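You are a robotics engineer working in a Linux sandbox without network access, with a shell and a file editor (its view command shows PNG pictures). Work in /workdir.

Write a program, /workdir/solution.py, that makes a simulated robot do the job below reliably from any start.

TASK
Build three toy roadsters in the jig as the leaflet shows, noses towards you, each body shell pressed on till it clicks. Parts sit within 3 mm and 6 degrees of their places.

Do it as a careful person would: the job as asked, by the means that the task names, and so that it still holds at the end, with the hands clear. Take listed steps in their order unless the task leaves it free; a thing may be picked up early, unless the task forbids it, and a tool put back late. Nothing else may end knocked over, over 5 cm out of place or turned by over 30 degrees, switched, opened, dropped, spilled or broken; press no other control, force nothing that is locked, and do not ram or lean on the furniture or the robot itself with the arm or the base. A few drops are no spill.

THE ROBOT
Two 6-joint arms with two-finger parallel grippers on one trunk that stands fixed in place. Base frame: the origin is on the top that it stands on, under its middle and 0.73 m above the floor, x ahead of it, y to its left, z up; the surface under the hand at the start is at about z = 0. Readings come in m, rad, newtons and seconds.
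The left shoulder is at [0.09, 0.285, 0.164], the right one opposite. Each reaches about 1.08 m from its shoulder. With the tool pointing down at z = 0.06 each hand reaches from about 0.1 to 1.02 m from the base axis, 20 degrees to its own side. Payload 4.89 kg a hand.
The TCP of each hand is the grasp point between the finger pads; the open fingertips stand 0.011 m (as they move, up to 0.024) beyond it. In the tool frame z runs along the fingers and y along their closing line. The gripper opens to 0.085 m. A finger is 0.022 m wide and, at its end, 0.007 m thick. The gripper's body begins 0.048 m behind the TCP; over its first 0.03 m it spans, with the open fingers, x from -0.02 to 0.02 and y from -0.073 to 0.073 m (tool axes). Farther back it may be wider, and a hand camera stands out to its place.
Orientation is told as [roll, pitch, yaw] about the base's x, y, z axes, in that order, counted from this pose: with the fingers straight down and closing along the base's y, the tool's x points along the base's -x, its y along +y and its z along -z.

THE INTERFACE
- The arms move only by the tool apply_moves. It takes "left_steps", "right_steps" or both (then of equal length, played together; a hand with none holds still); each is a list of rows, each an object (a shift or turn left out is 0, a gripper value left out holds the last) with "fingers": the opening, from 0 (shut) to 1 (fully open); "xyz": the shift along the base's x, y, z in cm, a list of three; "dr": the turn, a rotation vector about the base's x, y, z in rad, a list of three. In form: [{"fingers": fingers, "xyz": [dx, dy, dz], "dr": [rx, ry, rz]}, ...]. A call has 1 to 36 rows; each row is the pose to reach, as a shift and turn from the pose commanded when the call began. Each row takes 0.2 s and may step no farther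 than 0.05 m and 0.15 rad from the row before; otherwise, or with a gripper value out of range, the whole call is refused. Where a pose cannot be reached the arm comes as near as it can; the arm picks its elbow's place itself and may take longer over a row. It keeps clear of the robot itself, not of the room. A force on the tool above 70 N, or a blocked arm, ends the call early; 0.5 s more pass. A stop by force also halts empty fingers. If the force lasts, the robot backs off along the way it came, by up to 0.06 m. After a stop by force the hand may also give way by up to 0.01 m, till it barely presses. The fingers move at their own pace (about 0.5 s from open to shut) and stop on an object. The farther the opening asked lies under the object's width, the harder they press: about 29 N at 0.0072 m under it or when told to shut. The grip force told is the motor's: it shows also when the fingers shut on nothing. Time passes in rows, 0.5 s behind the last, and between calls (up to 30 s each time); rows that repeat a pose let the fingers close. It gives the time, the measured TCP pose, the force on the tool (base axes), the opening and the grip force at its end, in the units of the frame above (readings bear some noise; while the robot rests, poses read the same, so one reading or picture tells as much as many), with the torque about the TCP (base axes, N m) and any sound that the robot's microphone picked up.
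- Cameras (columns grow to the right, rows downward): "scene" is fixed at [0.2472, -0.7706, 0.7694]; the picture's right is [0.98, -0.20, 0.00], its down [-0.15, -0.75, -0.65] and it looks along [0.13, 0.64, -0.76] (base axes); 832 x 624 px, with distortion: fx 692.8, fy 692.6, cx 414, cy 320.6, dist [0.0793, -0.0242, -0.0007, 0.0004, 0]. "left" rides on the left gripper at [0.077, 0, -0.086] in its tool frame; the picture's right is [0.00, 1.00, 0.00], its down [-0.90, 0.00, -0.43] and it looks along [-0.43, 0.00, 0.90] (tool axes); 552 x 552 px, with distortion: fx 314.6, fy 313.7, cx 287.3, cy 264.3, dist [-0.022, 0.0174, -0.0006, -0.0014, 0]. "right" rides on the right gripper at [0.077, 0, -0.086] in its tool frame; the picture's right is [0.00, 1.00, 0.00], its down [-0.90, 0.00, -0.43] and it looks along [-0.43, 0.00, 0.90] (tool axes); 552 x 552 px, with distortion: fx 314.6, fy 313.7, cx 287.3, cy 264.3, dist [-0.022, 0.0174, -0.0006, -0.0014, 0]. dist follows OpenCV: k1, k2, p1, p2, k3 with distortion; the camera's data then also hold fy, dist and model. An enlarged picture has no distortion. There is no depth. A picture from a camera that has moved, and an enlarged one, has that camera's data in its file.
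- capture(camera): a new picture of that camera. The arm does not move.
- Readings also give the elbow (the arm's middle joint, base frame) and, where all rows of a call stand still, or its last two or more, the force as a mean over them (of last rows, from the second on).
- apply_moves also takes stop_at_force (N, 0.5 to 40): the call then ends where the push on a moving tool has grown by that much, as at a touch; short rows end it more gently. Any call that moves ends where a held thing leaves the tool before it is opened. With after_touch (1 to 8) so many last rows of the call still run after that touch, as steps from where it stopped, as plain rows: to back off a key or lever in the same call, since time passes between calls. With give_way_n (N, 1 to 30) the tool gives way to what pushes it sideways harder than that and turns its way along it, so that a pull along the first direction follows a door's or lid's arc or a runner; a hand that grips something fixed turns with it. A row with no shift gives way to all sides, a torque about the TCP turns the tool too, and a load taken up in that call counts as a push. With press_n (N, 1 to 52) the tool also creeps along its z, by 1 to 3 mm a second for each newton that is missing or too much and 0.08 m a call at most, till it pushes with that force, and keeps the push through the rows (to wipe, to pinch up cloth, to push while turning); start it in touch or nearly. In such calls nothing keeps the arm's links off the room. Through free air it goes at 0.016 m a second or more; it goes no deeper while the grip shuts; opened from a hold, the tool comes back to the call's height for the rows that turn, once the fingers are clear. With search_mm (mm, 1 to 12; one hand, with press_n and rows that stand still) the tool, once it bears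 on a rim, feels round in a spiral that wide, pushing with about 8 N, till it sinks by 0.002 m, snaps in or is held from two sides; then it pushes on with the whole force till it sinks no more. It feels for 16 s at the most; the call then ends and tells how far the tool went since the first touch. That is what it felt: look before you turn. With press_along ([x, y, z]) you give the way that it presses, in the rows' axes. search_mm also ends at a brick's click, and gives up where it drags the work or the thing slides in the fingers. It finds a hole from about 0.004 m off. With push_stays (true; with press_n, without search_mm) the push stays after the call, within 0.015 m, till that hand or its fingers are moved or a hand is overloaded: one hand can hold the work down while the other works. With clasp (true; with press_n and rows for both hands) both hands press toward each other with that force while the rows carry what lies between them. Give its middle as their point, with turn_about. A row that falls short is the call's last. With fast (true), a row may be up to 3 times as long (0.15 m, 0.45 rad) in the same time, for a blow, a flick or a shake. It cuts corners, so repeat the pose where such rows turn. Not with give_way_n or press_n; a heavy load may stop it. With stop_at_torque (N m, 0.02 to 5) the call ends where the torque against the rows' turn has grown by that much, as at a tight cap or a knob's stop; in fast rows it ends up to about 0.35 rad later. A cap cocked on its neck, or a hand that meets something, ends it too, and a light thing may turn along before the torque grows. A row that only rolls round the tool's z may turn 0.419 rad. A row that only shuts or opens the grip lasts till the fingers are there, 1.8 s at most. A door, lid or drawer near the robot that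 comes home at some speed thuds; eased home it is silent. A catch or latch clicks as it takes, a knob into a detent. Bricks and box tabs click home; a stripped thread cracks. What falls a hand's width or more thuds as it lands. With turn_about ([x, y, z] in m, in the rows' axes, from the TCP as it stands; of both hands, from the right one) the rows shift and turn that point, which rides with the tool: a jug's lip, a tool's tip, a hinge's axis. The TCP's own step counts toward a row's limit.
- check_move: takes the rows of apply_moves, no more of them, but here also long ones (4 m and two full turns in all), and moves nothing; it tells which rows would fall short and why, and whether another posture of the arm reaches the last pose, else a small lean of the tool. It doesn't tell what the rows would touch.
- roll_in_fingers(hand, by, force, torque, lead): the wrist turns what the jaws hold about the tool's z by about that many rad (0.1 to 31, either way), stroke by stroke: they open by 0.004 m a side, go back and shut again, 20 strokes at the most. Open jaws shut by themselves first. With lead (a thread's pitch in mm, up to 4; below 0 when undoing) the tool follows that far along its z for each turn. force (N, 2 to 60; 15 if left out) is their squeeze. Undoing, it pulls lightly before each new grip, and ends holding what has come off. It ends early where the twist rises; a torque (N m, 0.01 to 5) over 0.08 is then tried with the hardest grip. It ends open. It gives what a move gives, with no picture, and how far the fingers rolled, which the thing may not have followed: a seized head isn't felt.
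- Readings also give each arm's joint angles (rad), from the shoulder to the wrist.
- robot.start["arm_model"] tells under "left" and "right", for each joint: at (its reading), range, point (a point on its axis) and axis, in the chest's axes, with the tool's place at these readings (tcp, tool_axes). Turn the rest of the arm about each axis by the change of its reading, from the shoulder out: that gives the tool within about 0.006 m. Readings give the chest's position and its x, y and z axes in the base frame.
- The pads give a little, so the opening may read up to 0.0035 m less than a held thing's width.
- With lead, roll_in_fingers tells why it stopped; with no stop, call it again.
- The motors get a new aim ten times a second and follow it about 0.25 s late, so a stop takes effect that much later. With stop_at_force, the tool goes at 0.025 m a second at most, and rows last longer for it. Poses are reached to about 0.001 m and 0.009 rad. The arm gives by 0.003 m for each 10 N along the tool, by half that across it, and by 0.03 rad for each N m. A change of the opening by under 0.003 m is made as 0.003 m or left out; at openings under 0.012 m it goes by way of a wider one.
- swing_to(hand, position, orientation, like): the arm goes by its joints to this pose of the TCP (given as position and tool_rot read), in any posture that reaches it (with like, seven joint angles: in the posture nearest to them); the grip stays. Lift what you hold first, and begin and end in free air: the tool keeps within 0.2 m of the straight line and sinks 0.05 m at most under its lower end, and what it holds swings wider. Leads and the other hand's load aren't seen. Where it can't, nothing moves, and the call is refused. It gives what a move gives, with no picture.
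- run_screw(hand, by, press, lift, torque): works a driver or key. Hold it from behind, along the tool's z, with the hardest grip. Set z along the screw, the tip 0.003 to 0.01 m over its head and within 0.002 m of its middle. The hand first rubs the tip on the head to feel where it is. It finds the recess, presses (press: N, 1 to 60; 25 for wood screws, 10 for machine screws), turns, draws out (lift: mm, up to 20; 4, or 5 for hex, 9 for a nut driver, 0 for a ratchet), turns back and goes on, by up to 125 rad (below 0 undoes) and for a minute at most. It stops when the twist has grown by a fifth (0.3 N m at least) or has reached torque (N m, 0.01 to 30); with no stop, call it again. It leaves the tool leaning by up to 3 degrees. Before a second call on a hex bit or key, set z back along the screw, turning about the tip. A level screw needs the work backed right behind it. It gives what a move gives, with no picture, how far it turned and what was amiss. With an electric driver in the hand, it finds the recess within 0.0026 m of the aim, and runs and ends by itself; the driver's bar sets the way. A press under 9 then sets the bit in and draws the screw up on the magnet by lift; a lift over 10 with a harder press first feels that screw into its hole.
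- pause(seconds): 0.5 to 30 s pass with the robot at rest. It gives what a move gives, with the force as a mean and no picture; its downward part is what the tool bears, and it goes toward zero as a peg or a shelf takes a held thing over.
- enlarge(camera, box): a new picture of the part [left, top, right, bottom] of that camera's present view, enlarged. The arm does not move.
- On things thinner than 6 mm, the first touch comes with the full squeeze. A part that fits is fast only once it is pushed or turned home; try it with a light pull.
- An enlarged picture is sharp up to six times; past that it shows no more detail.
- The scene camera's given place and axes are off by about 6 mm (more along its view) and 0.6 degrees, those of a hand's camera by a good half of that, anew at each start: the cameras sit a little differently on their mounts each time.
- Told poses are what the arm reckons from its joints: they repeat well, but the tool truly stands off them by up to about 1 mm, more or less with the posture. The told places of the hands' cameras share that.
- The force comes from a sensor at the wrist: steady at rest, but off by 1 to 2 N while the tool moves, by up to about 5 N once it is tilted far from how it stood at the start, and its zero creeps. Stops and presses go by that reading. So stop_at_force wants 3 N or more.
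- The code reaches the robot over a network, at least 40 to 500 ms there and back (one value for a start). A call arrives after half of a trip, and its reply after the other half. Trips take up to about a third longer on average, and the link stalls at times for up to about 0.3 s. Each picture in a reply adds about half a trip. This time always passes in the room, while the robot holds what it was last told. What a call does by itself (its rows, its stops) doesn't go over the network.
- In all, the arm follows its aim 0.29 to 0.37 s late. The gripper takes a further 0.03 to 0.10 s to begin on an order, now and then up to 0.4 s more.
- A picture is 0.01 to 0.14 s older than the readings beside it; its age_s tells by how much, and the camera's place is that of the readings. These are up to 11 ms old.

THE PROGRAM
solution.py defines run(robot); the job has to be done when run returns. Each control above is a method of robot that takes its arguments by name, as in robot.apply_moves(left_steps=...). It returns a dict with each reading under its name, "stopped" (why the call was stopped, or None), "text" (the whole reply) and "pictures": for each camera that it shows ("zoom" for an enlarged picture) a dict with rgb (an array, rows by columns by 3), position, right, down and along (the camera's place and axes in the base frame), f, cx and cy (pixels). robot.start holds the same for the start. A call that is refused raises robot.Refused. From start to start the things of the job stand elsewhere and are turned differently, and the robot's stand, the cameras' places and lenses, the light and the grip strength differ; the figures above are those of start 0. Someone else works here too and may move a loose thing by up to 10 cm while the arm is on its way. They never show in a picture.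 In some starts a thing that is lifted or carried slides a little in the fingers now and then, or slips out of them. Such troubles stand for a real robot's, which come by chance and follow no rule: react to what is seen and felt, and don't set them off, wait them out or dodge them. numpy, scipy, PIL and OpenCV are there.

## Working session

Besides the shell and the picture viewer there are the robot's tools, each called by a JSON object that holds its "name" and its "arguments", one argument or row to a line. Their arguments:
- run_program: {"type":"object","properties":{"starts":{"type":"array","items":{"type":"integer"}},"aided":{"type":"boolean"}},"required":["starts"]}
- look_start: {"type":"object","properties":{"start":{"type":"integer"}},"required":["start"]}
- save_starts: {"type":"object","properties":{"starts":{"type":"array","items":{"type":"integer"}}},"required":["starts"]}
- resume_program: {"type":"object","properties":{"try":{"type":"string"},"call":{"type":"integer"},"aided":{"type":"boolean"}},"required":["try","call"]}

Start 0 reads:
clock: 0.0
left_position: [0.5416, 0.3903, 0.2999]
left_tool_rot: [0.0, -0.002, 0.0]
left_ft_force: [0.0, 0.0, 0.0]
left_ft_torque: [0.0, 0.0, 0.0]
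left_finger_gap: 0.085
left_gripper_force: 0.1
left_joint angles: [-0.22, -0.061, 0.0, 1.751, 1.691, 1.571, -0.22]
left_elbow: [0.0359, 0.4071, 0.5879]
right_position: [0.5509, -0.1061, 0.324]
right_tool_rot: [0.0, 0.0, 0.0]
right_ft_force: [0.0, 0.0, 0.0]
right_ft_torque: [0.0, 0.0, 0.0]
right_finger_gap: 0.085
right_gripper_force: 0.0
right_joint angles: [0.337, 0.178, 0.0, 1.435, 1.613, 1.571, 0.337]
right_elbow: [0.129, -0.3889, 0.582]
chest position: [0.0, -0.0001, 0.1641]
chest axes: [[1.0, 0.0, 0.0], [0.0, 1.0, 0.0], [0.0, 0.0, 1.0]]
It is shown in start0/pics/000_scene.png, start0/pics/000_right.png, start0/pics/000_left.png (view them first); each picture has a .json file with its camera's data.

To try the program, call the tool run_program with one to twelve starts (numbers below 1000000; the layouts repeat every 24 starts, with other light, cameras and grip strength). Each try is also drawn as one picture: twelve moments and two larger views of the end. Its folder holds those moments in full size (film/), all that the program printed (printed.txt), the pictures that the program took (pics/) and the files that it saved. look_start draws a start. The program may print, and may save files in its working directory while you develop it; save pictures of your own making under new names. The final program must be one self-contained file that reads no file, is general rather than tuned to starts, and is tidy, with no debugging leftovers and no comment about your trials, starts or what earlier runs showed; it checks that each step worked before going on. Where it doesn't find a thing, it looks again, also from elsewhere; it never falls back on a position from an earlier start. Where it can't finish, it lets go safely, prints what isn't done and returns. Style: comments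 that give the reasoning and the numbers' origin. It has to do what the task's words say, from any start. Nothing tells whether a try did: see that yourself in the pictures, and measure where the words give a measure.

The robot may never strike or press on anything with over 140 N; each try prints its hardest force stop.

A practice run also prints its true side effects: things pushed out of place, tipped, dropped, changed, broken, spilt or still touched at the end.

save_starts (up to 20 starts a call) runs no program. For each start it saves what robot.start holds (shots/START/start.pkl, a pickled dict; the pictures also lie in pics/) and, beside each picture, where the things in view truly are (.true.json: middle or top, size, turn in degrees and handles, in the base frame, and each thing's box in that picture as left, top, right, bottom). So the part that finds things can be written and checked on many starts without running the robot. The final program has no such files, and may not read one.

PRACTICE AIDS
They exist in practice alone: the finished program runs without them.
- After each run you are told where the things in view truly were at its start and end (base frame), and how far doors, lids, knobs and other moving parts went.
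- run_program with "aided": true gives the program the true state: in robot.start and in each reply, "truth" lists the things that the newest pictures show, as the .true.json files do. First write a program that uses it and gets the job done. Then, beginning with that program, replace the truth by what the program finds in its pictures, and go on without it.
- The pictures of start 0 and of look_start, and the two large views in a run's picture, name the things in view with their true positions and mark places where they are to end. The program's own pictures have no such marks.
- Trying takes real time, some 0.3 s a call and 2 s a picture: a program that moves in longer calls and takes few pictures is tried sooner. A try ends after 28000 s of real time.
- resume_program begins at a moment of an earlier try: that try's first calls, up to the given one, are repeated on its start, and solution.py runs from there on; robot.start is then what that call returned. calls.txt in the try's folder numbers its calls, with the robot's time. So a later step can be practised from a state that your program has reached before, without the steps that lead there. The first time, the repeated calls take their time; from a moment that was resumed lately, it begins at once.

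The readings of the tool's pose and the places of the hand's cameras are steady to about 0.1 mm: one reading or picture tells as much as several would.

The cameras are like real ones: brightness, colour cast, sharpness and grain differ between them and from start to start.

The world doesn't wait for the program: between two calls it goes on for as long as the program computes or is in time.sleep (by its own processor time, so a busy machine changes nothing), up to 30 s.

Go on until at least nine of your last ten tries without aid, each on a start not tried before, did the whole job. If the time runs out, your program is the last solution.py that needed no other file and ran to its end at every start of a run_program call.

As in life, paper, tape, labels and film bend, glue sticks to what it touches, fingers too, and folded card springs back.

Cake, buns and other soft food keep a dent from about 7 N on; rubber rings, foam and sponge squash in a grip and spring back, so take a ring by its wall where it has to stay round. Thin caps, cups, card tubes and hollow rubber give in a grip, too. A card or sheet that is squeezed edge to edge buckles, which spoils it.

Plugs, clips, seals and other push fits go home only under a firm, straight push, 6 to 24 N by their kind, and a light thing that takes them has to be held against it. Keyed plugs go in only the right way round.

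```bash
cd /workdir; ls -laR . | head -50; cat start0/pics/*.json; nproc; free -g
```

```text
.:
total 16
drwxr-xr-x  4 agent agent 4096 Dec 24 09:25 .
drwxr-xr-x 22 root  root  4096 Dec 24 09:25 ..
drwxr-xr-x  2 agent agent 4096 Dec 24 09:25 pics
drwxr-xr-x  3 agent agent 4096 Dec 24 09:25 start0

./pics:
total 8
drwxr-xr-x 2 agent agent 4096 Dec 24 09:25 .
drwxr-xr-x 4 agent agent 4096 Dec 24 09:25 ..

./start0:
total 12
drwxr-xr-x 3 agent agent 4096 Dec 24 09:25 .
drwxr-xr-x 4 agent agent 4096 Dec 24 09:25 ..
drwxr-xr-x 2 agent agent 4096 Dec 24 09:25 pics

./start0/pics:
total 1672
drwxr-xr-x 2 agent agent   4096 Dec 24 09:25 .
drwxr-xr-x 3 agent agent   4096 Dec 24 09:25 ..
-rw-r--r-- 1 agent agent    274 Jan  1  1970 000_left.json
-rw-r--r-- 1 agent agent 411710 Jan  1  1970 000_left.png
-rw-r--r-- 1 agent agent    273 Jan  1  1970 000_right.json
-rw-r--r-- 1 agent agent 456002 Jan  1  1970 000_right.png
-rw-r--r-- 1 agent agent    278 Jan  1  1970 000_scene.json
-rw-r--r-- 1 agent agent 817375 Jan  1  1970 000_scene.png
{"position": [0.4635, 0.3902, 0.3855], "right": [-0.0002, 1.0, -0.0002], "down": [0.9019, 0.0002, 0.432], "along": [0.432, -0.0001, -0.9019], "f": 314.6, "cx": 287.3, "cy": 264.3, "fy": 313.7, "dist": [-0.022, 0.0174, -0.0006, -0.0014, 0], "model": "radial", "age_s": 0.038}{"position": [0.474, -0.1069, 0.4101], "right": [-0.001, 1.0, 0.0001], "down": [0.9025, 0.0008, 0.4307], "along": [0.4307, 0.0006, -0.9025], "f": 314.6, "cx": 287.3, "cy": 264.3, "fy": 313.7, "dist": [-0.022, 0.0174, -0.0006, -0.0014, 0], "model": "radial", "age_s": 0.024}{"position": [0.2472, -0.7706, 0.7694], "right": [0.9799, -0.1993, 0.0], "down": [-0.1516, -0.7456, -0.6489], "along": [0.1293, 0.6359, -0.7609], "f": 692.8, "cx": 414.0, "cy": 320.6, "fy": 692.6, "dist": [0.0793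, -0.0242, -0.0007, 0.0004, 0], "model": "radial", "age_s": 0.112}2
               total        used        free      shared  buff/cache   available
Mem:               3           0           3           0           0           3
Swap:              0           0           0
```

View /workdir/start0/pics/000_scene.png

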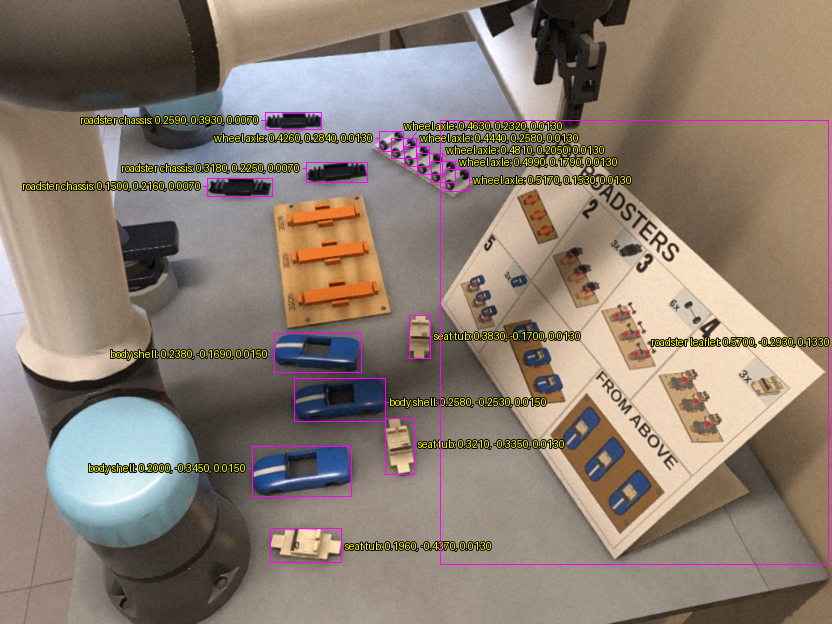

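View /workdir/start0/pics/000_right.png

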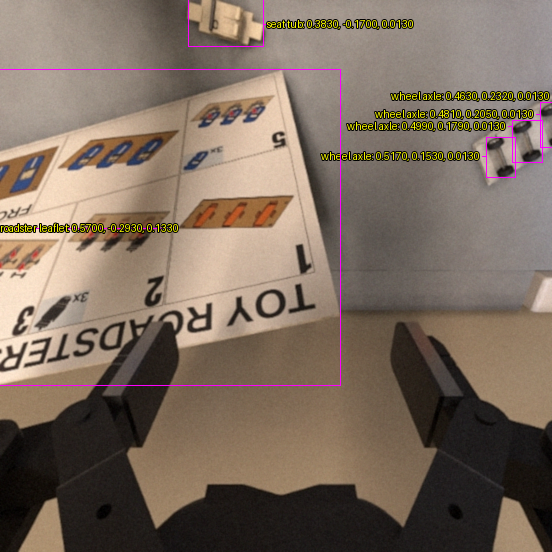

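View /workdir/start0/pics/000_left.png

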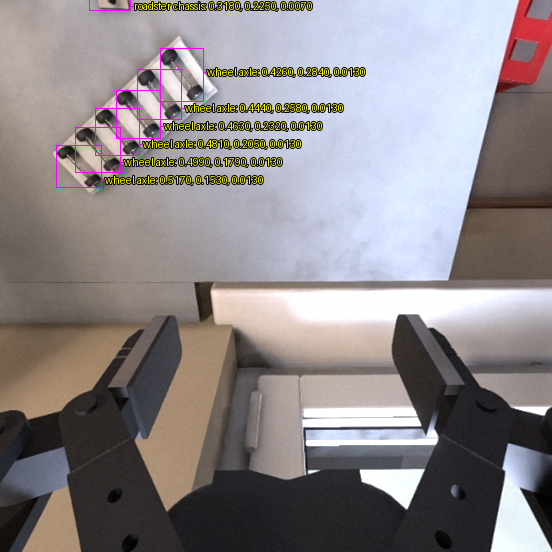

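{"name": "save_starts", "arguments": {
  "starts": [0,1,2,3,4,5,6,7,8,9,10,11]
}}

```text
shots/0: start.pkl, pics/000_scene.true.json, pics/000_right.true.json, pics/000_left.true.json
shots/1: start.pkl, pics/000_scene.true.json, pics/000_right.true.json, pics/000_left.true.json
shots/2: start.pkl, pics/000_scene.true.json, pics/000_right.true.json, pics/000_left.true.json
shots/3: start.pkl, pics/000_scene.true.json, pics/000_right.true.json, pics/000_left.true.json
shots/4: start.pkl, pics/000_scene.true.json, pics/000_right.true.json, pics/000_left.true.json
shots/5: start.pkl, pics/000_scene.true.json, pics/000_right.true.json, pics/000_left.true.json
shots/6: start.pkl, pics/000_scene.true.json, pics/000_right.true.json, pics/000_left.true.json
shots/7: start.pkl, pics/000_scene.true.json, pics/000_right.true.json, pics/000_left.true.json
shots/8: start.pkl, pics/000_scene.true.json, pics/000_right.true.json, pics/000_left.true.json
shots/9: start.pkl, pics/000_scene.true.json, pics/000_right.true.json, pics/000_left.true.json
shots/10: start.pkl, pics/000_scene.true.json, pics/000_right.true.json, pics/000_left.true.json
shots/11: start.pkl, pics/000_scene.true.json, pics/000_right.true.json, pics/000_left.true.json
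```

{"name": "save_starts", "arguments": {
  "starts": [12,13,14,15,16,17,18,19,20,21,22,23]
}}

```text
shots/12: start.pkl, pics/000_scene.true.json, pics/000_right.true.json, pics/000_left.true.json
shots/13: start.pkl, pics/000_scene.true.json, pics/000_right.true.json, pics/000_left.true.json
shots/14: start.pkl, pics/000_scene.true.json, pics/000_right.true.json, pics/000_left.true.json
shots/15: start.pkl, pics/000_scene.true.json, pics/000_right.true.json, pics/000_left.true.json
shots/16: start.pkl, pics/000_scene.true.json, pics/000_right.true.json, pics/000_left.true.json
shots/17: start.pkl, pics/000_scene.true.json, pics/000_right.true.json, pics/000_left.true.json
shots/18: start.pkl, pics/000_scene.true.json, pics/000_right.true.json, pics/000_left.true.json
shots/19: start.pkl, pics/000_scene.true.json, pics/000_right.true.json, pics/000_left.true.json
shots/20: start.pkl, pics/000_scene.true.json, pics/000_right.true.json, pics/000_left.true.json
shots/21: start.pkl, pics/000_scene.true.json, pics/000_right.true.json, pics/000_left.true.json
shots/22: start.pkl, pics/000_scene.true.json, pics/000_right.true.json, pics/000_left.true.json
shots/23: start.pkl, pics/000_scene.true.json, pics/000_right.true.json, pics/000_left.true.json
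```

```bash
cd /workdir; ls -R shots/0; cat shots/0/pics/000_scene.true.json; python3 -c "
import pickle
d=pickle.load(open('shots/0/start.pkl','rb'))
for k,v in d.items():
    if k!='pictures': print(k,':',v)
for k,v in d['pictures'].items(): print(k,{a:(b if a!='rgb' else b.shape) for a,b in v.items()})
"; python3 -c "import cv2,scipy,numpy,sys;print(cv2.__version__,scipy.__version__,numpy.__version__,sys.version)"; pip list 2>/dev/null
```

```text
shots/0:
pics
start.pkl

shots/0/pics:
000_left.json
000_left.png
000_left.true.json
000_right.json
000_right.png
000_right.true.json
000_scene.json
000_scene.png
000_scene.true.json
{"time_s": 0.0, "things": [{"name": "roadster chassis", "centre": [0.318, 0.225, 0.007], "size": [0.036, 0.104, 0.014], "yaw": -92.0, "tilt": 0, "foot_top_z": [0.0, 0.014], "box": [306, 162, 367, 182]}, {"name": "wheel axle", "centre": [0.426, 0.284, 0.013], "size": [0.046, 0.018, 0.018], "yaw": 34.0, "tilt": 2, "foot_top_z": [0.004, 0.022], "box": [379, 131, 403, 151]}, {"name": "wheel axle", "centre": [0.444, 0.258, 0.013], "size": [0.046, 0.018, 0.018], "yaw": 34.0, "tilt": 2, "foot_top_z": [0.004, 0.022], "box": [391, 138, 416, 158]}, {"name": "seat tub", "centre": [0.383, -0.17, 0.013], "size": [0.028, 0.077, 0.026], "yaw": -14.0, "tilt": 0, "foot_top_z": [0.0, 0.026], "box": [409, 315, 430, 358]}, {"name": "roadster chassis", "centre": [0.15, 0.216, 0.007], "size": [0.036, 0.104, 0.014], "yaw": -103.0, "tilt": 0, "foot_top_z": [0.0, 0.014], "box": [207, 178, 272, 196]}, {"name": "wheel axle", "centre": [0.463, 0.232, 0.013], "size": [0.046, 0.018, 0.018], "yaw": 34.0, "tilt": 2, "foot_top_z": [0.004, 0.022], "box": [404, 146, 429, 166]}, {"name": "wheel axle", "centre": [0.481, 0.205, 0.013], "size": [0.046, 0.018, 0.018], "yaw": 34.0, "tilt":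 2, "foot_top_z": [0.004, 0.022], "box": [417, 153, 442, 174]}, {"name": "seat tub", "centre": [0.321, -0.335, 0.013], "size": [0.028, 0.077, 0.026], "yaw": -1.0, "tilt": 0, "foot_top_z": [0.0, 0.026], "box": [385, 418, 414, 474]}, {"name": "roadster chassis", "centre": [0.259, 0.393, 0.007], "size": [0.036, 0.104, 0.014], "yaw": -98.0, "tilt": 0, "foot_top_z": [0.0, 0.014], "box": [265, 112, 321, 129]}, {"name": "wheel axle", "centre": [0.499, 0.179, 0.013], "size": [0.046, 0.018, 0.018], "yaw": 34.0, "tilt": 2, "foot_top_z": [0.004, 0.022], "box": [431, 161, 455, 182]}, {"name": "wheel axle", "centre": [0.517, 0.153, 0.013], "size": [0.046, 0.018, 0.018], "yaw": 34.0, "tilt": 2, "foot_top_z": [0.004, 0.022], "box": [445, 169, 469, 191]}, {"name": "seat tub", "centre": [0.196, -0.437, 0.013], "size": [0.028, 0.077, 0.026], "yaw": -108.0, "tilt": 0, "foot_top_z": [0.0, 0.026], "box": [270, 528, 341, 562]}, {"name": "body shell", "centre": [0.238, -0.169, 0.015], "size": [0.046, 0.114, 0.029], "yaw": -107.0, "tilt": 0, "foot_top_z": [0.0, 0.029], "box": [274, 333, 361, 372]}, {"name": "body shell", "centre": [0.258, -0.253, 0.015], "size": [0.046, 0.114, 0.029], "yaw": -94.0, "tilt": 0, "foot_top_z": [0.0, 0.029], "box": [294, 378, 385, 421]}, {"name": "body shell", "centre": [0.2, -0.345, 0.015], "size": [0.046, 0.114, 0.029], "yaw": -93.0, "tilt": 0, "foot_top_z": [0.0, 0.029], "box": [252, 446, 351, 496]}, {"name": "roadster leaflet", "centre": [0.57, -0.293, 0.133], "size": [0.42, 0.193, 0.265], "yaw": -76.0, "tilt": 0, "foot_top_z": [0.0, 0.265], "box": [440, 120, 828, 564]}]}stopped : None
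text : clock: 0.0
left_position: [0.5416, 0.3903, 0.2999]
left_tool_rot: [0.0, -0.002, 0.0]
left_ft_force: [0.0, 0.0, 0.0]
left_ft_torque: [0.0, 0.0, 0.0]
left_finger_gap: 0.085
left_gripper_force: 0.1
left_joint angles: [-0.22, -0.061, 0.0, 1.751, 1.691, 1.571, -0.22]
left_elbow: [0.0359, 0.4071, 0.5879]
right_position: [0.5509, -0.1061, 0.324]
right_tool_rot: [0.0, 0.0, 0.0]
right_ft_force: [0.0, 0.0, 0.0]
right_ft_torque: [0.0, 0.0, 0.0]
right_finger_gap: 0.085
right_gripper_force: 0.0
right_joint angles: [0.337, 0.178, 0.0, 1.435, 1.613, 1.571, 0.337]
right_elbow: [0.129, -0.3889, 0.582]
chest position: [0.0, -0.0001, 0.1641]
chest axes: [[1.0, 0.0, 0.0], [0.0, 1.0, 0.0], [0.0, 0.0, 1.0]]
clock : 0.0
left_position : [0.5416, 0.3903, 0.2999]
left_tool_rot : [0.0, -0.002, 0.0]
left_ft_force : [0.0, 0.0, 0.0]
left_ft_torque : [0.0, 0.0, 0.0]
left_finger_gap : 0.085
left_gripper_force : 0.1
left_joint angles : [-0.22, -0.061, 0.0, 1.751, 1.691, 1.571, -0.22]
left_elbow : [0.0359, 0.4071, 0.5879]
right_position : [0.5509, -0.1061, 0.324]
right_tool_rot : [0.0, 0.0, 0.0]
right_ft_force : [0.0, 0.0, 0.0]
right_ft_torque : [0.0, 0.0, 0.0]
right_finger_gap : 0.085
right_gripper_force : 0.0
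right_joint angles : [0.337, 0.178, 0.0, 1.435, 1.613, 1.571, 0.337]
right_elbow : [0.129, -0.3889, 0.582]
chest position : [0.0, -0.0001, 0.1641]
chest axes : [[1.0, 0.0, 0.0], [0.0, 1.0, 0.0], [0.0, 0.0, 1.0]]
arm_model : {'left': {'at': [-0.22044, -0.06161, 0.0, 1.75126, 1.69122, 1.57062, -0.22061], 'range': [[-2.96706, 2.96706], [-1.65806, 1.95477], [0.0, 0.0], [0.03491, 2.86234], [-1.15192, 4.76475], [-2.96706, 2.96706], [-3.05433, 3.05433]], 'point': [[0.06, 0.42, 0.0], [0.0902, 0.2853, 0.0], [0.0902, 0.2853, 0.0], [0.036, 0.4075, 0.4242], [0.4158, 0.4925, 0.3778], [0.4436, 0.3686, 0.3778], [0.5413, 0.3905, 0.2779]], 'axis': [[0.0, 0.0, -1.0], [-0.2186, 0.9758, 0.0], [0.0, 0.0, 0.0], [-0.2186, 0.9758, 0.0], [0.2186, -0.9758, 0.0], [0.9758, 0.2186, 0.0016], [-0.0016, -0.0002, 1.0]], 'slides': [False, False, False, False, False, False, False], 'tcp': [0.5416, 0.3905, 0.1359], 'tool_axes': [[-1.0, 0.0002, -0.0016], [0.0002, 1.0, 0.0002], [0.0016, 0.0002, -1.0]]}, 'right': {'at': [0.33667, 0.17802, 0.0, 1.43466, 1.61321, 1.57045, 0.3365], 'range': [[-2.96706, 2.96706], [-1.65806, 1.95477], [0.0, 0.0], [0.03491, 2.86234], [-1.15192, 4.76475], [-2.96706, 2.96706], [-3.05433, 3.05433]], 'point': [[0.06, -0.42, 0.0], [0.0144, -0.2898, 0.0], [0.0144, -0.2898, 0.0], [0.1287, -0.3885, 0.4183], [0.4984, -0.2591, 0.4019], [0.4564, -0.1392, 0.4019], [0.5508, -0.1062, 0.302]], 'axis': [[0.0, 0.0, 1.0], [-0.3304, 0.9438, 0.0], [0.0, 0.0, 0.0], [-0.3304, 0.9438, 0.0], [0.3304, -0.9438, 0.0], [-0.9438, -0.3304, -0.0005], [0.0004, 0.0005, -1.0]], 'slides': [False, False, False, False, False, False, False], 'tcp': [0.5509, -0.1061, 0.1599], 'tool_axes': [[-1.0, -0.0003, -0.0004], [-0.0003, 1.0, 0.0005], [0.0004, 0.0005, -1.0]]}}
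scene {'position': array([ 0.2472, -0.7706,  0.7694]), 'right': array([ 0.9799, -0.1993,  0.    ]), 'down': array([-0.1516, -0.7456, -0.6489]), 'along': array([ 0.1293,  0.6359, -0.7609]), 'f': 692.8, 'cx': 414.0, 'cy': 320.6, 'fy': 692.6, 'dist': array([ 0.0793, -0.0242, -0.0007,  0.0004,  0.    ]), 'model': 'radial', 'age_s': 0.112, 'rgb': (624, 832, 3)}
right {'position': array([ 0.474 , -0.1069,  0.4101]), 'right': array([-1.e-03,  1.e+00,  1.e-04]), 'down': array([9.025e-01, 8.000e-04, 4.307e-01]), 'along': array([ 4.307e-01,  6.000e-04, -9.025e-01]), 'f': 314.6, 'cx': 287.3, 'cy': 264.3, 'fy': 313.7, 'dist': array([-0.022 ,  0.0174, -0.0006, -0.0014,  0.    ]), 'model': 'radial', 'age_s': 0.024, 'rgb': (552, 552, 3)}
left {'position': array([0.4635, 0.3902, 0.3855]), 'right': array([-2.e-04,  1.e+00, -2.e-04]), 'down': array([9.019e-01, 2.000e-04, 4.320e-01]), 'along': array([ 4.320e-01, -1.000e-04, -9.019e-01]), 'f': 314.6, 'cx': 287.3, 'cy': 264.3, 'fy': 313.7, 'dist': array([-0.022 ,  0.0174, -0.0006, -0.0014,  0.    ]), 'model': 'radial', 'age_s': 0.038, 'rgb': (552, 552, 3)}
4.12.0 1.16.1 2.3.5 3.13.15 (main, Aug  5 2026, 12:25:43) [GCC 15.3.0]
```

```bash
cd /workdir; mkdir -p w; cat > w/mont.py <<'E'
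import sys
from PIL import Image
def mont(files,out,cols,scale=1.0):
    ims=[Image.open(f).convert('RGB') if isinstance(f,str) else Image.fromarray(f) for f in files]
    ims=[i.resize((int(i.width*scale),int(i.height*scale)),Image.LANCZOS) for i in ims]
    w=max(i.width for i in ims);h=max(i.height for i in ims)
    M=Image.new('RGB',(w*cols,h*((len(ims)+cols-1)//cols)))
    for k,i in enumerate(ims): M.paste(i,((k%cols)*w,(k//cols)*h))
    M.save(out)
if __name__=='__main__':
    mont(sys.argv[4:],sys.argv[1],int(sys.argv[2]),float(sys.argv[3]))
E
for g in 0 1 2 3; do python3 w/mont.py w/m$g.png 3 0.75 $(for i in $(seq $((g*6)) $((g*6+5))); do echo shots/$i/pics/000_scene.png; done); done
python3 - <<'E'
import json,pickle
for s in range(24):
    d=pickle.load(open(f'/workdir/shots/{s}/start.pkl','rb'))
    T={}
    for c in ['scene','left','right']:
        for t in json.load(open(f'/workdir/shots/{s}/pics/000_{c}.true.json'))['things']:
            T[(t['name'],tuple(t['centre']))]=t
    print(s,'cam',d['pictures']['scene']['position'],'L',d['left_position'],d['left_tool_rot'],'R',d['right_position'],d['right_tool_rot'],d['chest position'], d['arm_model']['left']['point'][0])
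    for n in sorted(set(k[0] for k in T)):
        print('   ',n,' '.join('(%.3f,%.3f,%.3f|%d)'%(*k[1],T[k]['yaw']) for k in T if k[0]==n))
E
```

```text
0 cam [ 0.2472 -0.7706  0.7694] L [0.5416, 0.3903, 0.2999] [0.0, -0.002, 0.0] R [0.5509, -0.1061, 0.324] [0.0, 0.0, 0.0] [0.0, -0.0001, 0.1641] [0.06, 0.42, 0.0]
    body shell (0.238,-0.169,0.015|-107) (0.258,-0.253,0.015|-94) (0.200,-0.345,0.015|-93)
    roadster chassis (0.318,0.225,0.007|-92) (0.150,0.216,0.007|-103) (0.259,0.393,0.007|-98)
    roadster leaflet (0.570,-0.293,0.133|-76)
    seat tub (0.383,-0.170,0.013|-14) (0.321,-0.335,0.013|-1) (0.196,-0.437,0.013|-108)
    wheel axle (0.426,0.284,0.013|34) (0.444,0.258,0.013|34) (0.463,0.232,0.013|34) (0.481,0.205,0.013|34) (0.499,0.179,0.013|34) (0.517,0.153,0.013|34)
1 cam [ 0.2072 -1.1073  0.9329] L [0.4913, 0.2715, 0.3413] [0.0, -0.002, -0.002] R [0.5488, -0.1159, 0.2931] [0.002, 0.0, -0.002] [0.0, -0.0001, 0.1641] [0.06, 0.42, 0.0]
    body shell (0.119,-0.215,0.015|-88) (0.254,-0.263,0.015|-78) (0.197,-0.378,0.015|-101)
    roadster chassis (0.227,0.175,0.007|-94) (0.215,0.250,0.007|-94) (0.240,0.335,0.007|-114)
    roadster leaflet (0.563,-0.296,0.133|-71)
    seat tub (0.366,-0.228,0.013|-13) (0.303,-0.372,0.013|-21) (0.318,-0.496,0.013|-98)
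    wheel axle (0.354,0.347,0.013|3) (0.356,0.315,0.013|3) (0.358,0.283,0.013|3) (0.360,0.251,0.013|3) (0.361,0.219,0.013|3) (0.363,0.187,0.013|3)
2 cam [ 0.0459 -0.8224  0.8071] L [0.5355, 0.301, 0.2393] [0.0, 0.0, 0.0] R [0.5442, -0.1359, 0.3122] [0.002, 0.0, -0.002] [0.0, -0.0, 0.164] [0.06, 0.42, 0.0]
    axle rack (0.461,0.253,0.004|-114)
    body shell (0.234,-0.209,0.015|-89) (0.257,-0.294,0.015|-111) (0.241,-0.389,0.015|-94)
    roadster chassis (0.155,0.148,0.007|-58) (0.292,0.188,0.007|-109) (0.248,0.329,0.007|-59)
    seat tub (0.355,-0.232,0.013|-9) (0.354,-0.406,0.013|18) (0.279,-0.493,0.013|-78)
    wheel axle (0.493,0.326,0.013|-24) (0.480,0.297,0.013|-24) (0.467,0.267,0.013|-24) (0.454,0.238,0.013|-24) (0.441,0.209,0.013|-24) (0.429,0.180,0.013|-24)
3 cam [-0.4904 -0.7908  1.0138] L [0.5757, 0.3959, 0.3239] [0.0, 0.0, 0.0] R [0.5399, -0.1522, 0.2901] [0.002, -0.002, -0.002] [-0.0001, 0.0, 0.164] [0.06, 0.42, 0.0]
    body shell (0.255,-0.180,0.015|-93) (0.248,-0.250,0.015|-85) (0.235,-0.328,0.015|-85)
    roadster chassis (0.189,0.205,0.007|-83) (0.352,0.200,0.007|-96) (0.352,0.281,0.007|-68)
    roadster leaflet (0.549,-0.331,0.133|-103)
    seat tub (0.367,-0.194,0.013|3) (0.338,-0.355,0.013|-10) (0.280,-0.445,0.013|-114)
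    wheel axle (0.466,0.354,0.013|1) (0.467,0.323,0.013|1) (0.467,0.291,0.013|1) (0.468,0.259,0.013|1) (0.469,0.227,0.013|1) (0.470,0.195,0.013|1)
4 cam [-0.4286 -0.6207  0.9795] L [0.4628, 0.3173, 0.3157] [0.0, 0.0, 0.0] R [0.56, -0.0247, 0.305] [0.002, -0.002, -0.002] [-0.0002, 0.0001, 0.164] [0.06, 0.42, 0.0]
    axle rack (0.461,0.269,0.004|-108)
    body shell (0.147,-0.095,0.015|-99) (0.193,-0.295,0.015|-93)
    roadster chassis (0.272,0.260,0.007|-93) (0.179,0.331,0.007|-76) (0.233,0.433,0.007|-77)
    roadster leaflet (0.598,-0.223,0.133|-97)
    seat tub (0.438,-0.124,0.013|10) (0.365,-0.167,0.013|28) (0.373,-0.314,0.013|-93)
    wheel axle (0.486,0.345,0.013|-18) (0.476,0.314,0.013|-18) (0.466,0.284,0.013|-18) (0.456,0.253,0.013|-18) (0.446,0.223,0.013|-18) (0.436,0.192,0.013|-18)
5 cam [0.1136 0.8416 0.6668] L [0.4772, 0.4593, 0.3359] [0.0, 0.0, 0.0] R [0.5603, -0.0258, 0.2587] [0.002, 0.0, -0.002] [0.0002, -0.0001, 0.164] [0.06, 0.42, 0.0]
    body shell (0.239,-0.128,0.015|-91) (0.249,-0.198,0.015|-84) (0.189,-0.279,0.015|-106)
    roadster chassis (0.174,0.245,0.007|-59) (0.290,0.337,0.007|-73) (0.256,0.415,0.007|-88)
    roadster leaflet (0.575,-0.274,0.133|-106)
    seat tub (0.359,-0.159,0.013|20) (0.358,-0.261,0.013|7) (0.331,-0.358,0.013|-105)
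    wheel axle (0.438,0.408,0.013|-11) (0.432,0.376,0.013|-11) (0.425,0.345,0.013|-11) (0.419,0.314,0.013|-11) (0.413,0.282,0.013|-11) (0.407,0.251,0.013|-11)
6 cam [-0.0202  0.0568  1.1575] L [0.5152, 0.5366, 0.3056] [0.0, 0.0, 0.0] R [0.5593, -0.0428, 0.2728] [0.002, 0.0, -0.002] [-0.0, -0.0, 0.164] [0.06, 0.42, 0.0]
    axle rack (0.408,0.311,0.004|-105)
    body shell (0.166,-0.118,0.015|-94) (0.253,-0.195,0.015|-95) (0.252,-0.285,0.015|-80)
    roadster chassis (0.171,0.264,0.007|-96) (0.217,0.336,0.007|-104)
    roadster leaflet (0.569,-0.284,0.133|-95)
    seat tub (0.390,-0.079,0.013|-13) (0.375,-0.272,0.013|26) (0.126,-0.265,0.013|-96)
    wheel axle (0.428,0.388,0.013|-15) (0.420,0.357,0.013|-15) (0.412,0.326,0.013|-15) (0.404,0.295,0.013|-15) (0.395,0.264,0.013|-15) (0.387,0.233,0.013|-15)
7 cam [-0.1109 -0.0768  1.0699] L [0.6556, 0.2601, 0.2589] [0.0, 0.002, -0.002] R [0.592, -0.2747, 0.3289] [0.002, 0.0, 0.002] [-0.0001, 0.0002, 0.1642] [0.06, 0.42, 0.0]
    axle rack (0.465,0.215,0.004|-57)
    body shell (0.220,-0.216,0.015|-99) (0.201,-0.297,0.015|-81)
    roadster chassis (0.127,0.159,0.007|-66) (0.316,0.247,0.007|-87) (0.200,0.319,0.007|-90)
    roadster leaflet (0.574,-0.336,0.133|-75)
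    seat tub (0.323,-0.258,0.013|2) (0.362,-0.354,0.013|8) (0.361,-0.456,0.013|-99)
    wheel axle (0.421,0.281,0.013|33) (0.439,0.254,0.013|33) (0.456,0.228,0.013|33) (0.474,0.201,0.013|33) (0.491,0.174,0.013|33) (0.509,0.147,0.013|33)
8 cam [0.0276 0.8426 0.6393] L [0.5078, 0.4461, 0.2438] [0.0, 0.002, -0.002] R [0.5588, -0.0497, 0.2583] [0.002, -0.002, 0.0] [-0.0001, 0.0002, 0.1639] [0.06, 0.42, 0.0]
    axle rack (0.511,0.236,0.004|-71)
    body shell (0.228,-0.126,0.015|-78) (0.240,-0.200,0.015|-92) (0.246,-0.271,0.015|-88)
    roadster chassis (0.160,0.254,0.007|-72) (0.332,0.273,0.007|-131) (0.390,0.434,0.007|-107)
    roadster leaflet (0.564,-0.249,0.133|-99)
    seat tub (0.370,-0.089,0.013|-34) (0.351,-0.222,0.013|-26)
    wheel axle (0.485,0.312,0.013|19) (0.495,0.281,0.013|19) (0.505,0.251,0.013|19) (0.516,0.221,0.013|19) (0.526,0.191,0.013|19) (0.537,0.160,0.013|19)
9 cam [ 0.033  -0.0194  1.0924] L [0.4468, 0.4268, 0.3252] [0.0, 0.0, 0.0] R [0.4746, -0.0223, 0.3366] [0.002, 0.0, 0.0] [-0.0, 0.0001, 0.1638] [0.06, 0.42, 0.0]
    body shell (0.212,-0.104,0.015|-92) (0.218,-0.170,0.015|-87) (0.214,-0.276,0.015|-101)
    roadster chassis (0.203,0.246,0.007|-66) (0.258,0.331,0.007|-97) (0.362,0.429,0.007|-90)
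    roadster leaflet (0.562,-0.208,0.133|-108)
    seat tub (0.346,-0.124,0.013|15) (0.345,-0.236,0.013|-11) (0.328,-0.389,0.013|-102)
    wheel axle (0.501,0.365,0.013|0) (0.501,0.333,0.013|0) (0.501,0.301,0.013|0) (0.501,0.269,0.013|0) (0.501,0.237,0.013|0) (0.501,0.205,0.013|0)
10 cam [-0.0258 -0.8247  0.6272] L [0.5754, 0.2663, 0.3358] [0.0, 0.0, 0.0] R [0.6066, -0.1515, 0.3003] [0.0, 0.0, 0.0] [0.0001, -0.0, 0.1639] [0.06, 0.42, 0.0]
    body shell (0.192,-0.226,0.015|-77) (0.260,-0.306,0.015|-89) (0.262,-0.384,0.015|-87)
    roadster chassis (0.183,0.161,0.007|-103) (0.291,0.249,0.007|-88) (0.258,0.349,0.007|-78)
    roadster leaflet (0.571,-0.365,0.133|-103)
    seat tub (0.347,-0.232,0.013|-1) (0.372,-0.397,0.013|23) (0.340,-0.497,0.013|-76)
    wheel axle (0.422,0.332,0.013|-6) (0.418,0.300,0.013|-6) (0.414,0.268,0.013|-6) (0.411,0.236,0.013|-6) (0.407,0.204,0.013|-6) (0.404,0.173,0.013|-6)
11 cam [ 0.0092 -0.7333  0.7568] L [0.6078, 0.5061, 0.2476] [0.0, 0.0, 0.0] R [0.4709, -0.0582, 0.2549] [0.0, 0.0, 0.0] [-0.0001, 0.0002, 0.1642] [0.06, 0.42, 0.0]
    body shell (0.170,-0.113,0.015|-111) (0.258,-0.211,0.015|-90) (0.264,-0.279,0.015|-91)
    roadster chassis (0.252,0.257,0.007|-81) (0.258,0.346,0.007|-94) (0.234,0.456,0.007|-112)
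    roadster leaflet (0.509,-0.286,0.133|-91)
    seat tub (0.361,-0.145,0.013|-19) (0.360,-0.286,0.013|9) (0.134,-0.288,0.013|-89)
    wheel axle (0.476,0.378,0.013|15) (0.484,0.347,0.013|15) (0.493,0.316,0.013|15) (0.501,0.285,0.013|15) (0.509,0.254,0.013|15) (0.517,0.223,0.013|15)
12 cam [-0.6191  0.7778  1.4013] L [0.6556, 0.36, 0.2843] [0.0, 0.002, -0.002] R [0.6208, -0.2716, 0.3266] [0.0, 0.0, -0.002] [-0.0, -0.0, 0.1641] [0.06, 0.42, 0.0]
    axle rack (0.394,0.251,0.004|-75)
    body shell (0.212,-0.212,0.015|-97) (0.186,-0.292,0.015|-78) (0.239,-0.384,0.015|-88)
    roadster chassis (0.121,0.228,0.007|-91) (0.198,0.308,0.007|-106)
    roadster leaflet (0.567,-0.333,0.133|-88)
    seat tub (0.326,-0.253,0.013|-19) (0.405,-0.381,0.013|-5)
    wheel axle (0.374,0.328,0.013|15) (0.382,0.297,0.013|15) (0.390,0.266,0.013|15) (0.399,0.235,0.013|15) (0.407,0.204,0.013|15) (0.415,0.173,0.013|15)
13 cam [-0.3594  0.7009  1.1259] L [0.6287, 0.4527, 0.258] [-0.002, 0.0, 0.0] R [0.556, -0.0766, 0.3439] [0.0, -0.002, -0.002] [-0.0001, -0.0002, 0.1642] [0.06, 0.42, 0.0]
    axle rack (0.357,0.270,0.004|-90)
    body shell (0.257,-0.168,0.015|-77) (0.266,-0.261,0.015|-92) (0.196,-0.338,0.015|-90)
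    roadster chassis (0.118,0.183,0.007|-114)
    roadster leaflet (0.516,-0.316,0.133|-84)
    seat tub (0.356,-0.197,0.013|-1) (0.361,-0.310,0.013|5) (0.324,-0.429,0.013|-96)
    wheel axle (0.357,0.349,0.013|0) (0.357,0.317,0.013|0) (0.357,0.285,0.013|0) (0.357,0.253,0.013|0) (0.356,0.221,0.013|0) (0.356,0.189,0.013|0)
14 cam [ 0.2048 -0.8899  0.656 ] L [0.6102, 0.3306, 0.3144] [0.0, 0.0, -0.002] R [0.5327, -0.1749, 0.2719] [-0.002, 0.0, 0.003] [0.0001, -0.0001, 0.1639] [0.06, 0.42, 0.0]
    body shell (0.245,-0.218,0.015|-99) (0.266,-0.306,0.015|-92) (0.262,-0.392,0.015|-96)
    roadster chassis (0.239,0.163,0.007|-82) (0.231,0.233,0.007|-102) (0.267,0.355,0.007|-119)
    roadster leaflet (0.582,-0.329,0.133|-74)
    seat tub (0.378,-0.226,0.013|13) (0.383,-0.376,0.013|-10) (0.223,-0.493,0.013|-70)
    wheel axle (0.397,0.324,0.013|-7) (0.394,0.292,0.013|-7) (0.390,0.260,0.013|-7) (0.386,0.228,0.013|-7) (0.382,0.197,0.013|-7) (0.379,0.165,0.013|-7)
15 cam [-0.6102  0.7481  1.4245] L [0.5663, 0.2864, 0.3309] [0.0, 0.0, -0.002] R [0.5199, -0.2098, 0.3108] [0.002, 0.0, 0.0] [-0.0001, 0.0, 0.164] [0.06, 0.42, 0.0]
    axle rack (0.395,0.256,0.004|-89)
    body shell (0.258,-0.226,0.015|-78) (0.258,-0.303,0.015|-94) (0.187,-0.384,0.015|-92)
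    roadster chassis (0.236,0.241,0.007|-91)
    roadster leaflet (0.609,-0.378,0.133|-84)
    seat tub (0.415,-0.186,0.013|13) (0.442,-0.311,0.013|24) (0.334,-0.479,0.013|-61)
    wheel axle (0.394,0.335,0.013|1) (0.394,0.303,0.013|1) (0.395,0.271,0.013|1) (0.395,0.239,0.013|1) (0.396,0.207,0.013|1) (0.396,0.175,0.013|1)
16 cam [ 0.0524 -0.8153  0.7184] L [0.5094, 0.2346, 0.3475] [0.0, 0.0, -0.002] R [0.5401, -0.151, 0.3162] [0.0, 0.0, -0.002] [0.0001, 0.0002, 0.164] [0.06, 0.42, 0.0]
    body shell (0.270,-0.212,0.015|-87) (0.247,-0.296,0.015|-89) (0.189,-0.390,0.015|-92)
    roadster chassis (0.209,0.152,0.007|-74) (0.239,0.220,0.007|-89) (0.152,0.324,0.007|-90)
    roadster leaflet (0.547,-0.337,0.133|-94)
    seat tub (0.370,-0.241,0.013|-3) (0.359,-0.339,0.013|-5) (0.332,-0.480,0.013|-64)
    wheel axle (0.391,0.333,0.013|-10) (0.386,0.302,0.013|-10) (0.381,0.270,0.013|-10) (0.375,0.239,0.013|-10) (0.370,0.207,0.013|-10) (0.365,0.176,0.013|-10)
17 cam [ 0.0198 -0.7435  0.6784] L [0.4976, 0.3678, 0.2674] [-0.002, 0.0, 0.0] R [0.5572, -0.0644, 0.2926] [0.002, 0.0, -0.001] [0.0002, -0.0001, 0.1638] [0.06, 0.42, 0.0]
    axle rack (0.401,0.322,0.004|-117)
    body shell (0.225,-0.122,0.015|-95) (0.248,-0.208,0.015|-97) (0.243,-0.289,0.015|-94)
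    roadster chassis (0.258,0.264,0.007|-74) (0.248,0.426,0.007|-57)
    roadster leaflet (0.560,-0.242,0.133|-73)
    seat tub (0.370,-0.139,0.013|8) (0.365,-0.249,0.013|5) (0.128,-0.289,0.013|-97)
    wheel axle (0.437,0.393,0.013|-27) (0.423,0.364,0.013|-27) (0.408,0.336,0.013|-27) (0.393,0.307,0.013|-27) (0.379,0.279,0.013|-27) (0.364,0.250,0.013|-27)
18 cam [ 0.0081 -0.0884  1.124 ] L [0.6496, 0.3075, 0.2702] [-0.002, 0.0, 0.0] R [0.5423, -0.1438, 0.3221] [0.0, 0.0, 0.0] [0.0001, 0.0001, 0.164] [0.06, 0.42, 0.0]
    body shell (0.144,-0.187,0.015|-106) (0.269,-0.272,0.015|-85) (0.256,-0.350,0.015|-77)
    roadster chassis (0.179,0.135,0.007|-63) (0.256,0.244,0.007|-87) (0.214,0.309,0.007|-86)
    roadster leaflet (0.558,-0.283,0.133|-91)
    seat tub (0.389,-0.156,0.013|-24) (0.374,-0.353,0.013|-24) (0.325,-0.480,0.013|-106)
    wheel axle (0.364,0.324,0.013|11) (0.370,0.293,0.013|11) (0.376,0.261,0.013|11) (0.382,0.230,0.013|11) (0.388,0.198,0.013|11) (0.394,0.167,0.013|11)
19 cam [-0.4811 -0.7015  0.9813] L [0.5349, 0.3009, 0.3142] [0.0, 0.0, 0.0] R [0.557, -0.0683, 0.3044] [0.0, 0.002, -0.002] [0.0, 0.0002, 0.164] [0.06, 0.42, 0.0]
    axle rack (0.449,0.270,0.004|-116)
    body shell (0.267,-0.259,0.015|-89)
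    roadster chassis (0.188,0.196,0.007|-84) (0.141,0.278,0.007|-93) (0.211,0.379,0.007|-74)
    roadster leaflet (0.538,-0.255,0.133|-102)
    seat tub (0.292,-0.174,0.013|-13) (0.337,-0.357,0.013|18) (0.250,-0.423,0.013|-110)
    wheel axle (0.484,0.342,0.013|-26) (0.470,0.313,0.013|-26) (0.456,0.284,0.013|-26) (0.442,0.255,0.013|-26) (0.428,0.227,0.013|-26) (0.414,0.198,0.013|-26)
20 cam [ 0.0907 -0.6208  0.9423] L [0.5166, 0.4773, 0.2909] [0.0, 0.0, 0.0] R [0.4657, -0.0925, 0.2464] [0.0, -0.002, 0.0] [-0.0001, 0.0, 0.1639] [0.06, 0.42, 0.0]
    body shell (0.234,-0.112,0.015|-92) (0.231,-0.203,0.015|-87) (0.233,-0.279,0.015|-92)
    roadster chassis (0.170,0.242,0.007|-83) (0.301,0.329,0.007|-67) (0.272,0.436,0.007|-113)
    roadster leaflet (0.539,-0.282,0.133|-83)
    seat tub (0.375,-0.112,0.013|-22) (0.360,-0.273,0.013|15) (0.118,-0.301,0.013|-123)
    wheel axle (0.447,0.330,0.013|17) (0.456,0.299,0.013|17) (0.465,0.269,0.013|17) (0.475,0.238,0.013|17) (0.484,0.207,0.013|17) (0.493,0.177,0.013|17)
21 cam [0.2037 0.6159 0.8613] L [0.515, 0.2237, 0.2974] [0.0, 0.0, 0.0] R [0.5312, -0.1808, 0.2433] [0.0, 0.0, 0.0] [0.0, -0.0001, 0.1639] [0.06, 0.42, 0.0]
    body shell (0.150,-0.215,0.015|-88) (0.245,-0.291,0.015|-101) (0.241,-0.384,0.015|-103)
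    roadster chassis (0.190,0.180,0.007|-89) (0.257,0.246,0.007|-96) (0.193,0.329,0.007|-75)
    roadster leaflet (0.560,-0.351,0.133|-105)
    seat tub (0.363,-0.261,0.013|1) (0.369,-0.377,0.013|2) (0.333,-0.459,0.013|-88)
    wheel axle (0.444,0.355,0.013|-29) (0.428,0.327,0.013|-29) (0.413,0.299,0.013|-29) (0.397,0.271,0.013|-29) (0.382,0.243,0.013|-29) (0.366,0.215,0.013|-29)
22 cam [-0.2515 -0.6276  0.8398] L [0.6509, 0.46, 0.326] [0.002, -0.002, 0.0] R [0.589, -0.1463, 0.2488] [0.0, 0.0, 0.0] [0.0001, -0.0002, 0.164] [0.06, 0.42, 0.0]
    body shell (0.248,-0.173,0.015|-104) (0.258,-0.253,0.015|-94) (0.242,-0.325,0.015|-90)
    roadster chassis (0.146,0.206,0.007|-98) (0.293,0.209,0.007|-107) (0.201,0.370,0.007|-121)
    roadster leaflet (0.587,-0.257,0.133|-90)
    seat tub (0.395,-0.141,0.013|-32) (0.409,-0.306,0.013|-26) (0.362,-0.424,0.013|-112)
    wheel axle (0.423,0.375,0.013|-4) (0.420,0.343,0.013|-4) (0.418,0.311,0.013|-4) (0.415,0.279,0.013|-4) (0.413,0.247,0.013|-4) (0.410,0.215,0.013|-4)
23 cam [-0.4485 -1.0374  1.4108] L [0.5988, 0.3059, 0.2687] [0.0, -0.002, 0.0] R [0.65, -0.2886, 0.2445] [0.0, 0.0, 0.0] [0.0002, 0.0001, 0.1639] [0.06, 0.42, 0.0]
    body shell (0.246,-0.211,0.015|-86) (0.236,-0.287,0.015|-88) (0.210,-0.382,0.015|-100)
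    roadster chassis (0.126,0.138,0.007|-47) (0.177,0.233,0.007|-94) (0.180,0.331,0.007|-90)
    roadster leaflet (0.526,-0.379,0.133|-95)
    seat tub (0.372,-0.227,0.013|-12) (0.351,-0.371,0.013|-13) (0.288,-0.473,0.013|-77)
    wheel axle (0.416,0.340,0.013|-19) (0.405,0.310,0.013|-19) (0.394,0.280,0.013|-19) (0.384,0.250,0.013|-19) (0.373,0.220,0.013|-19) (0.363,0.189,0.013|-19)
```

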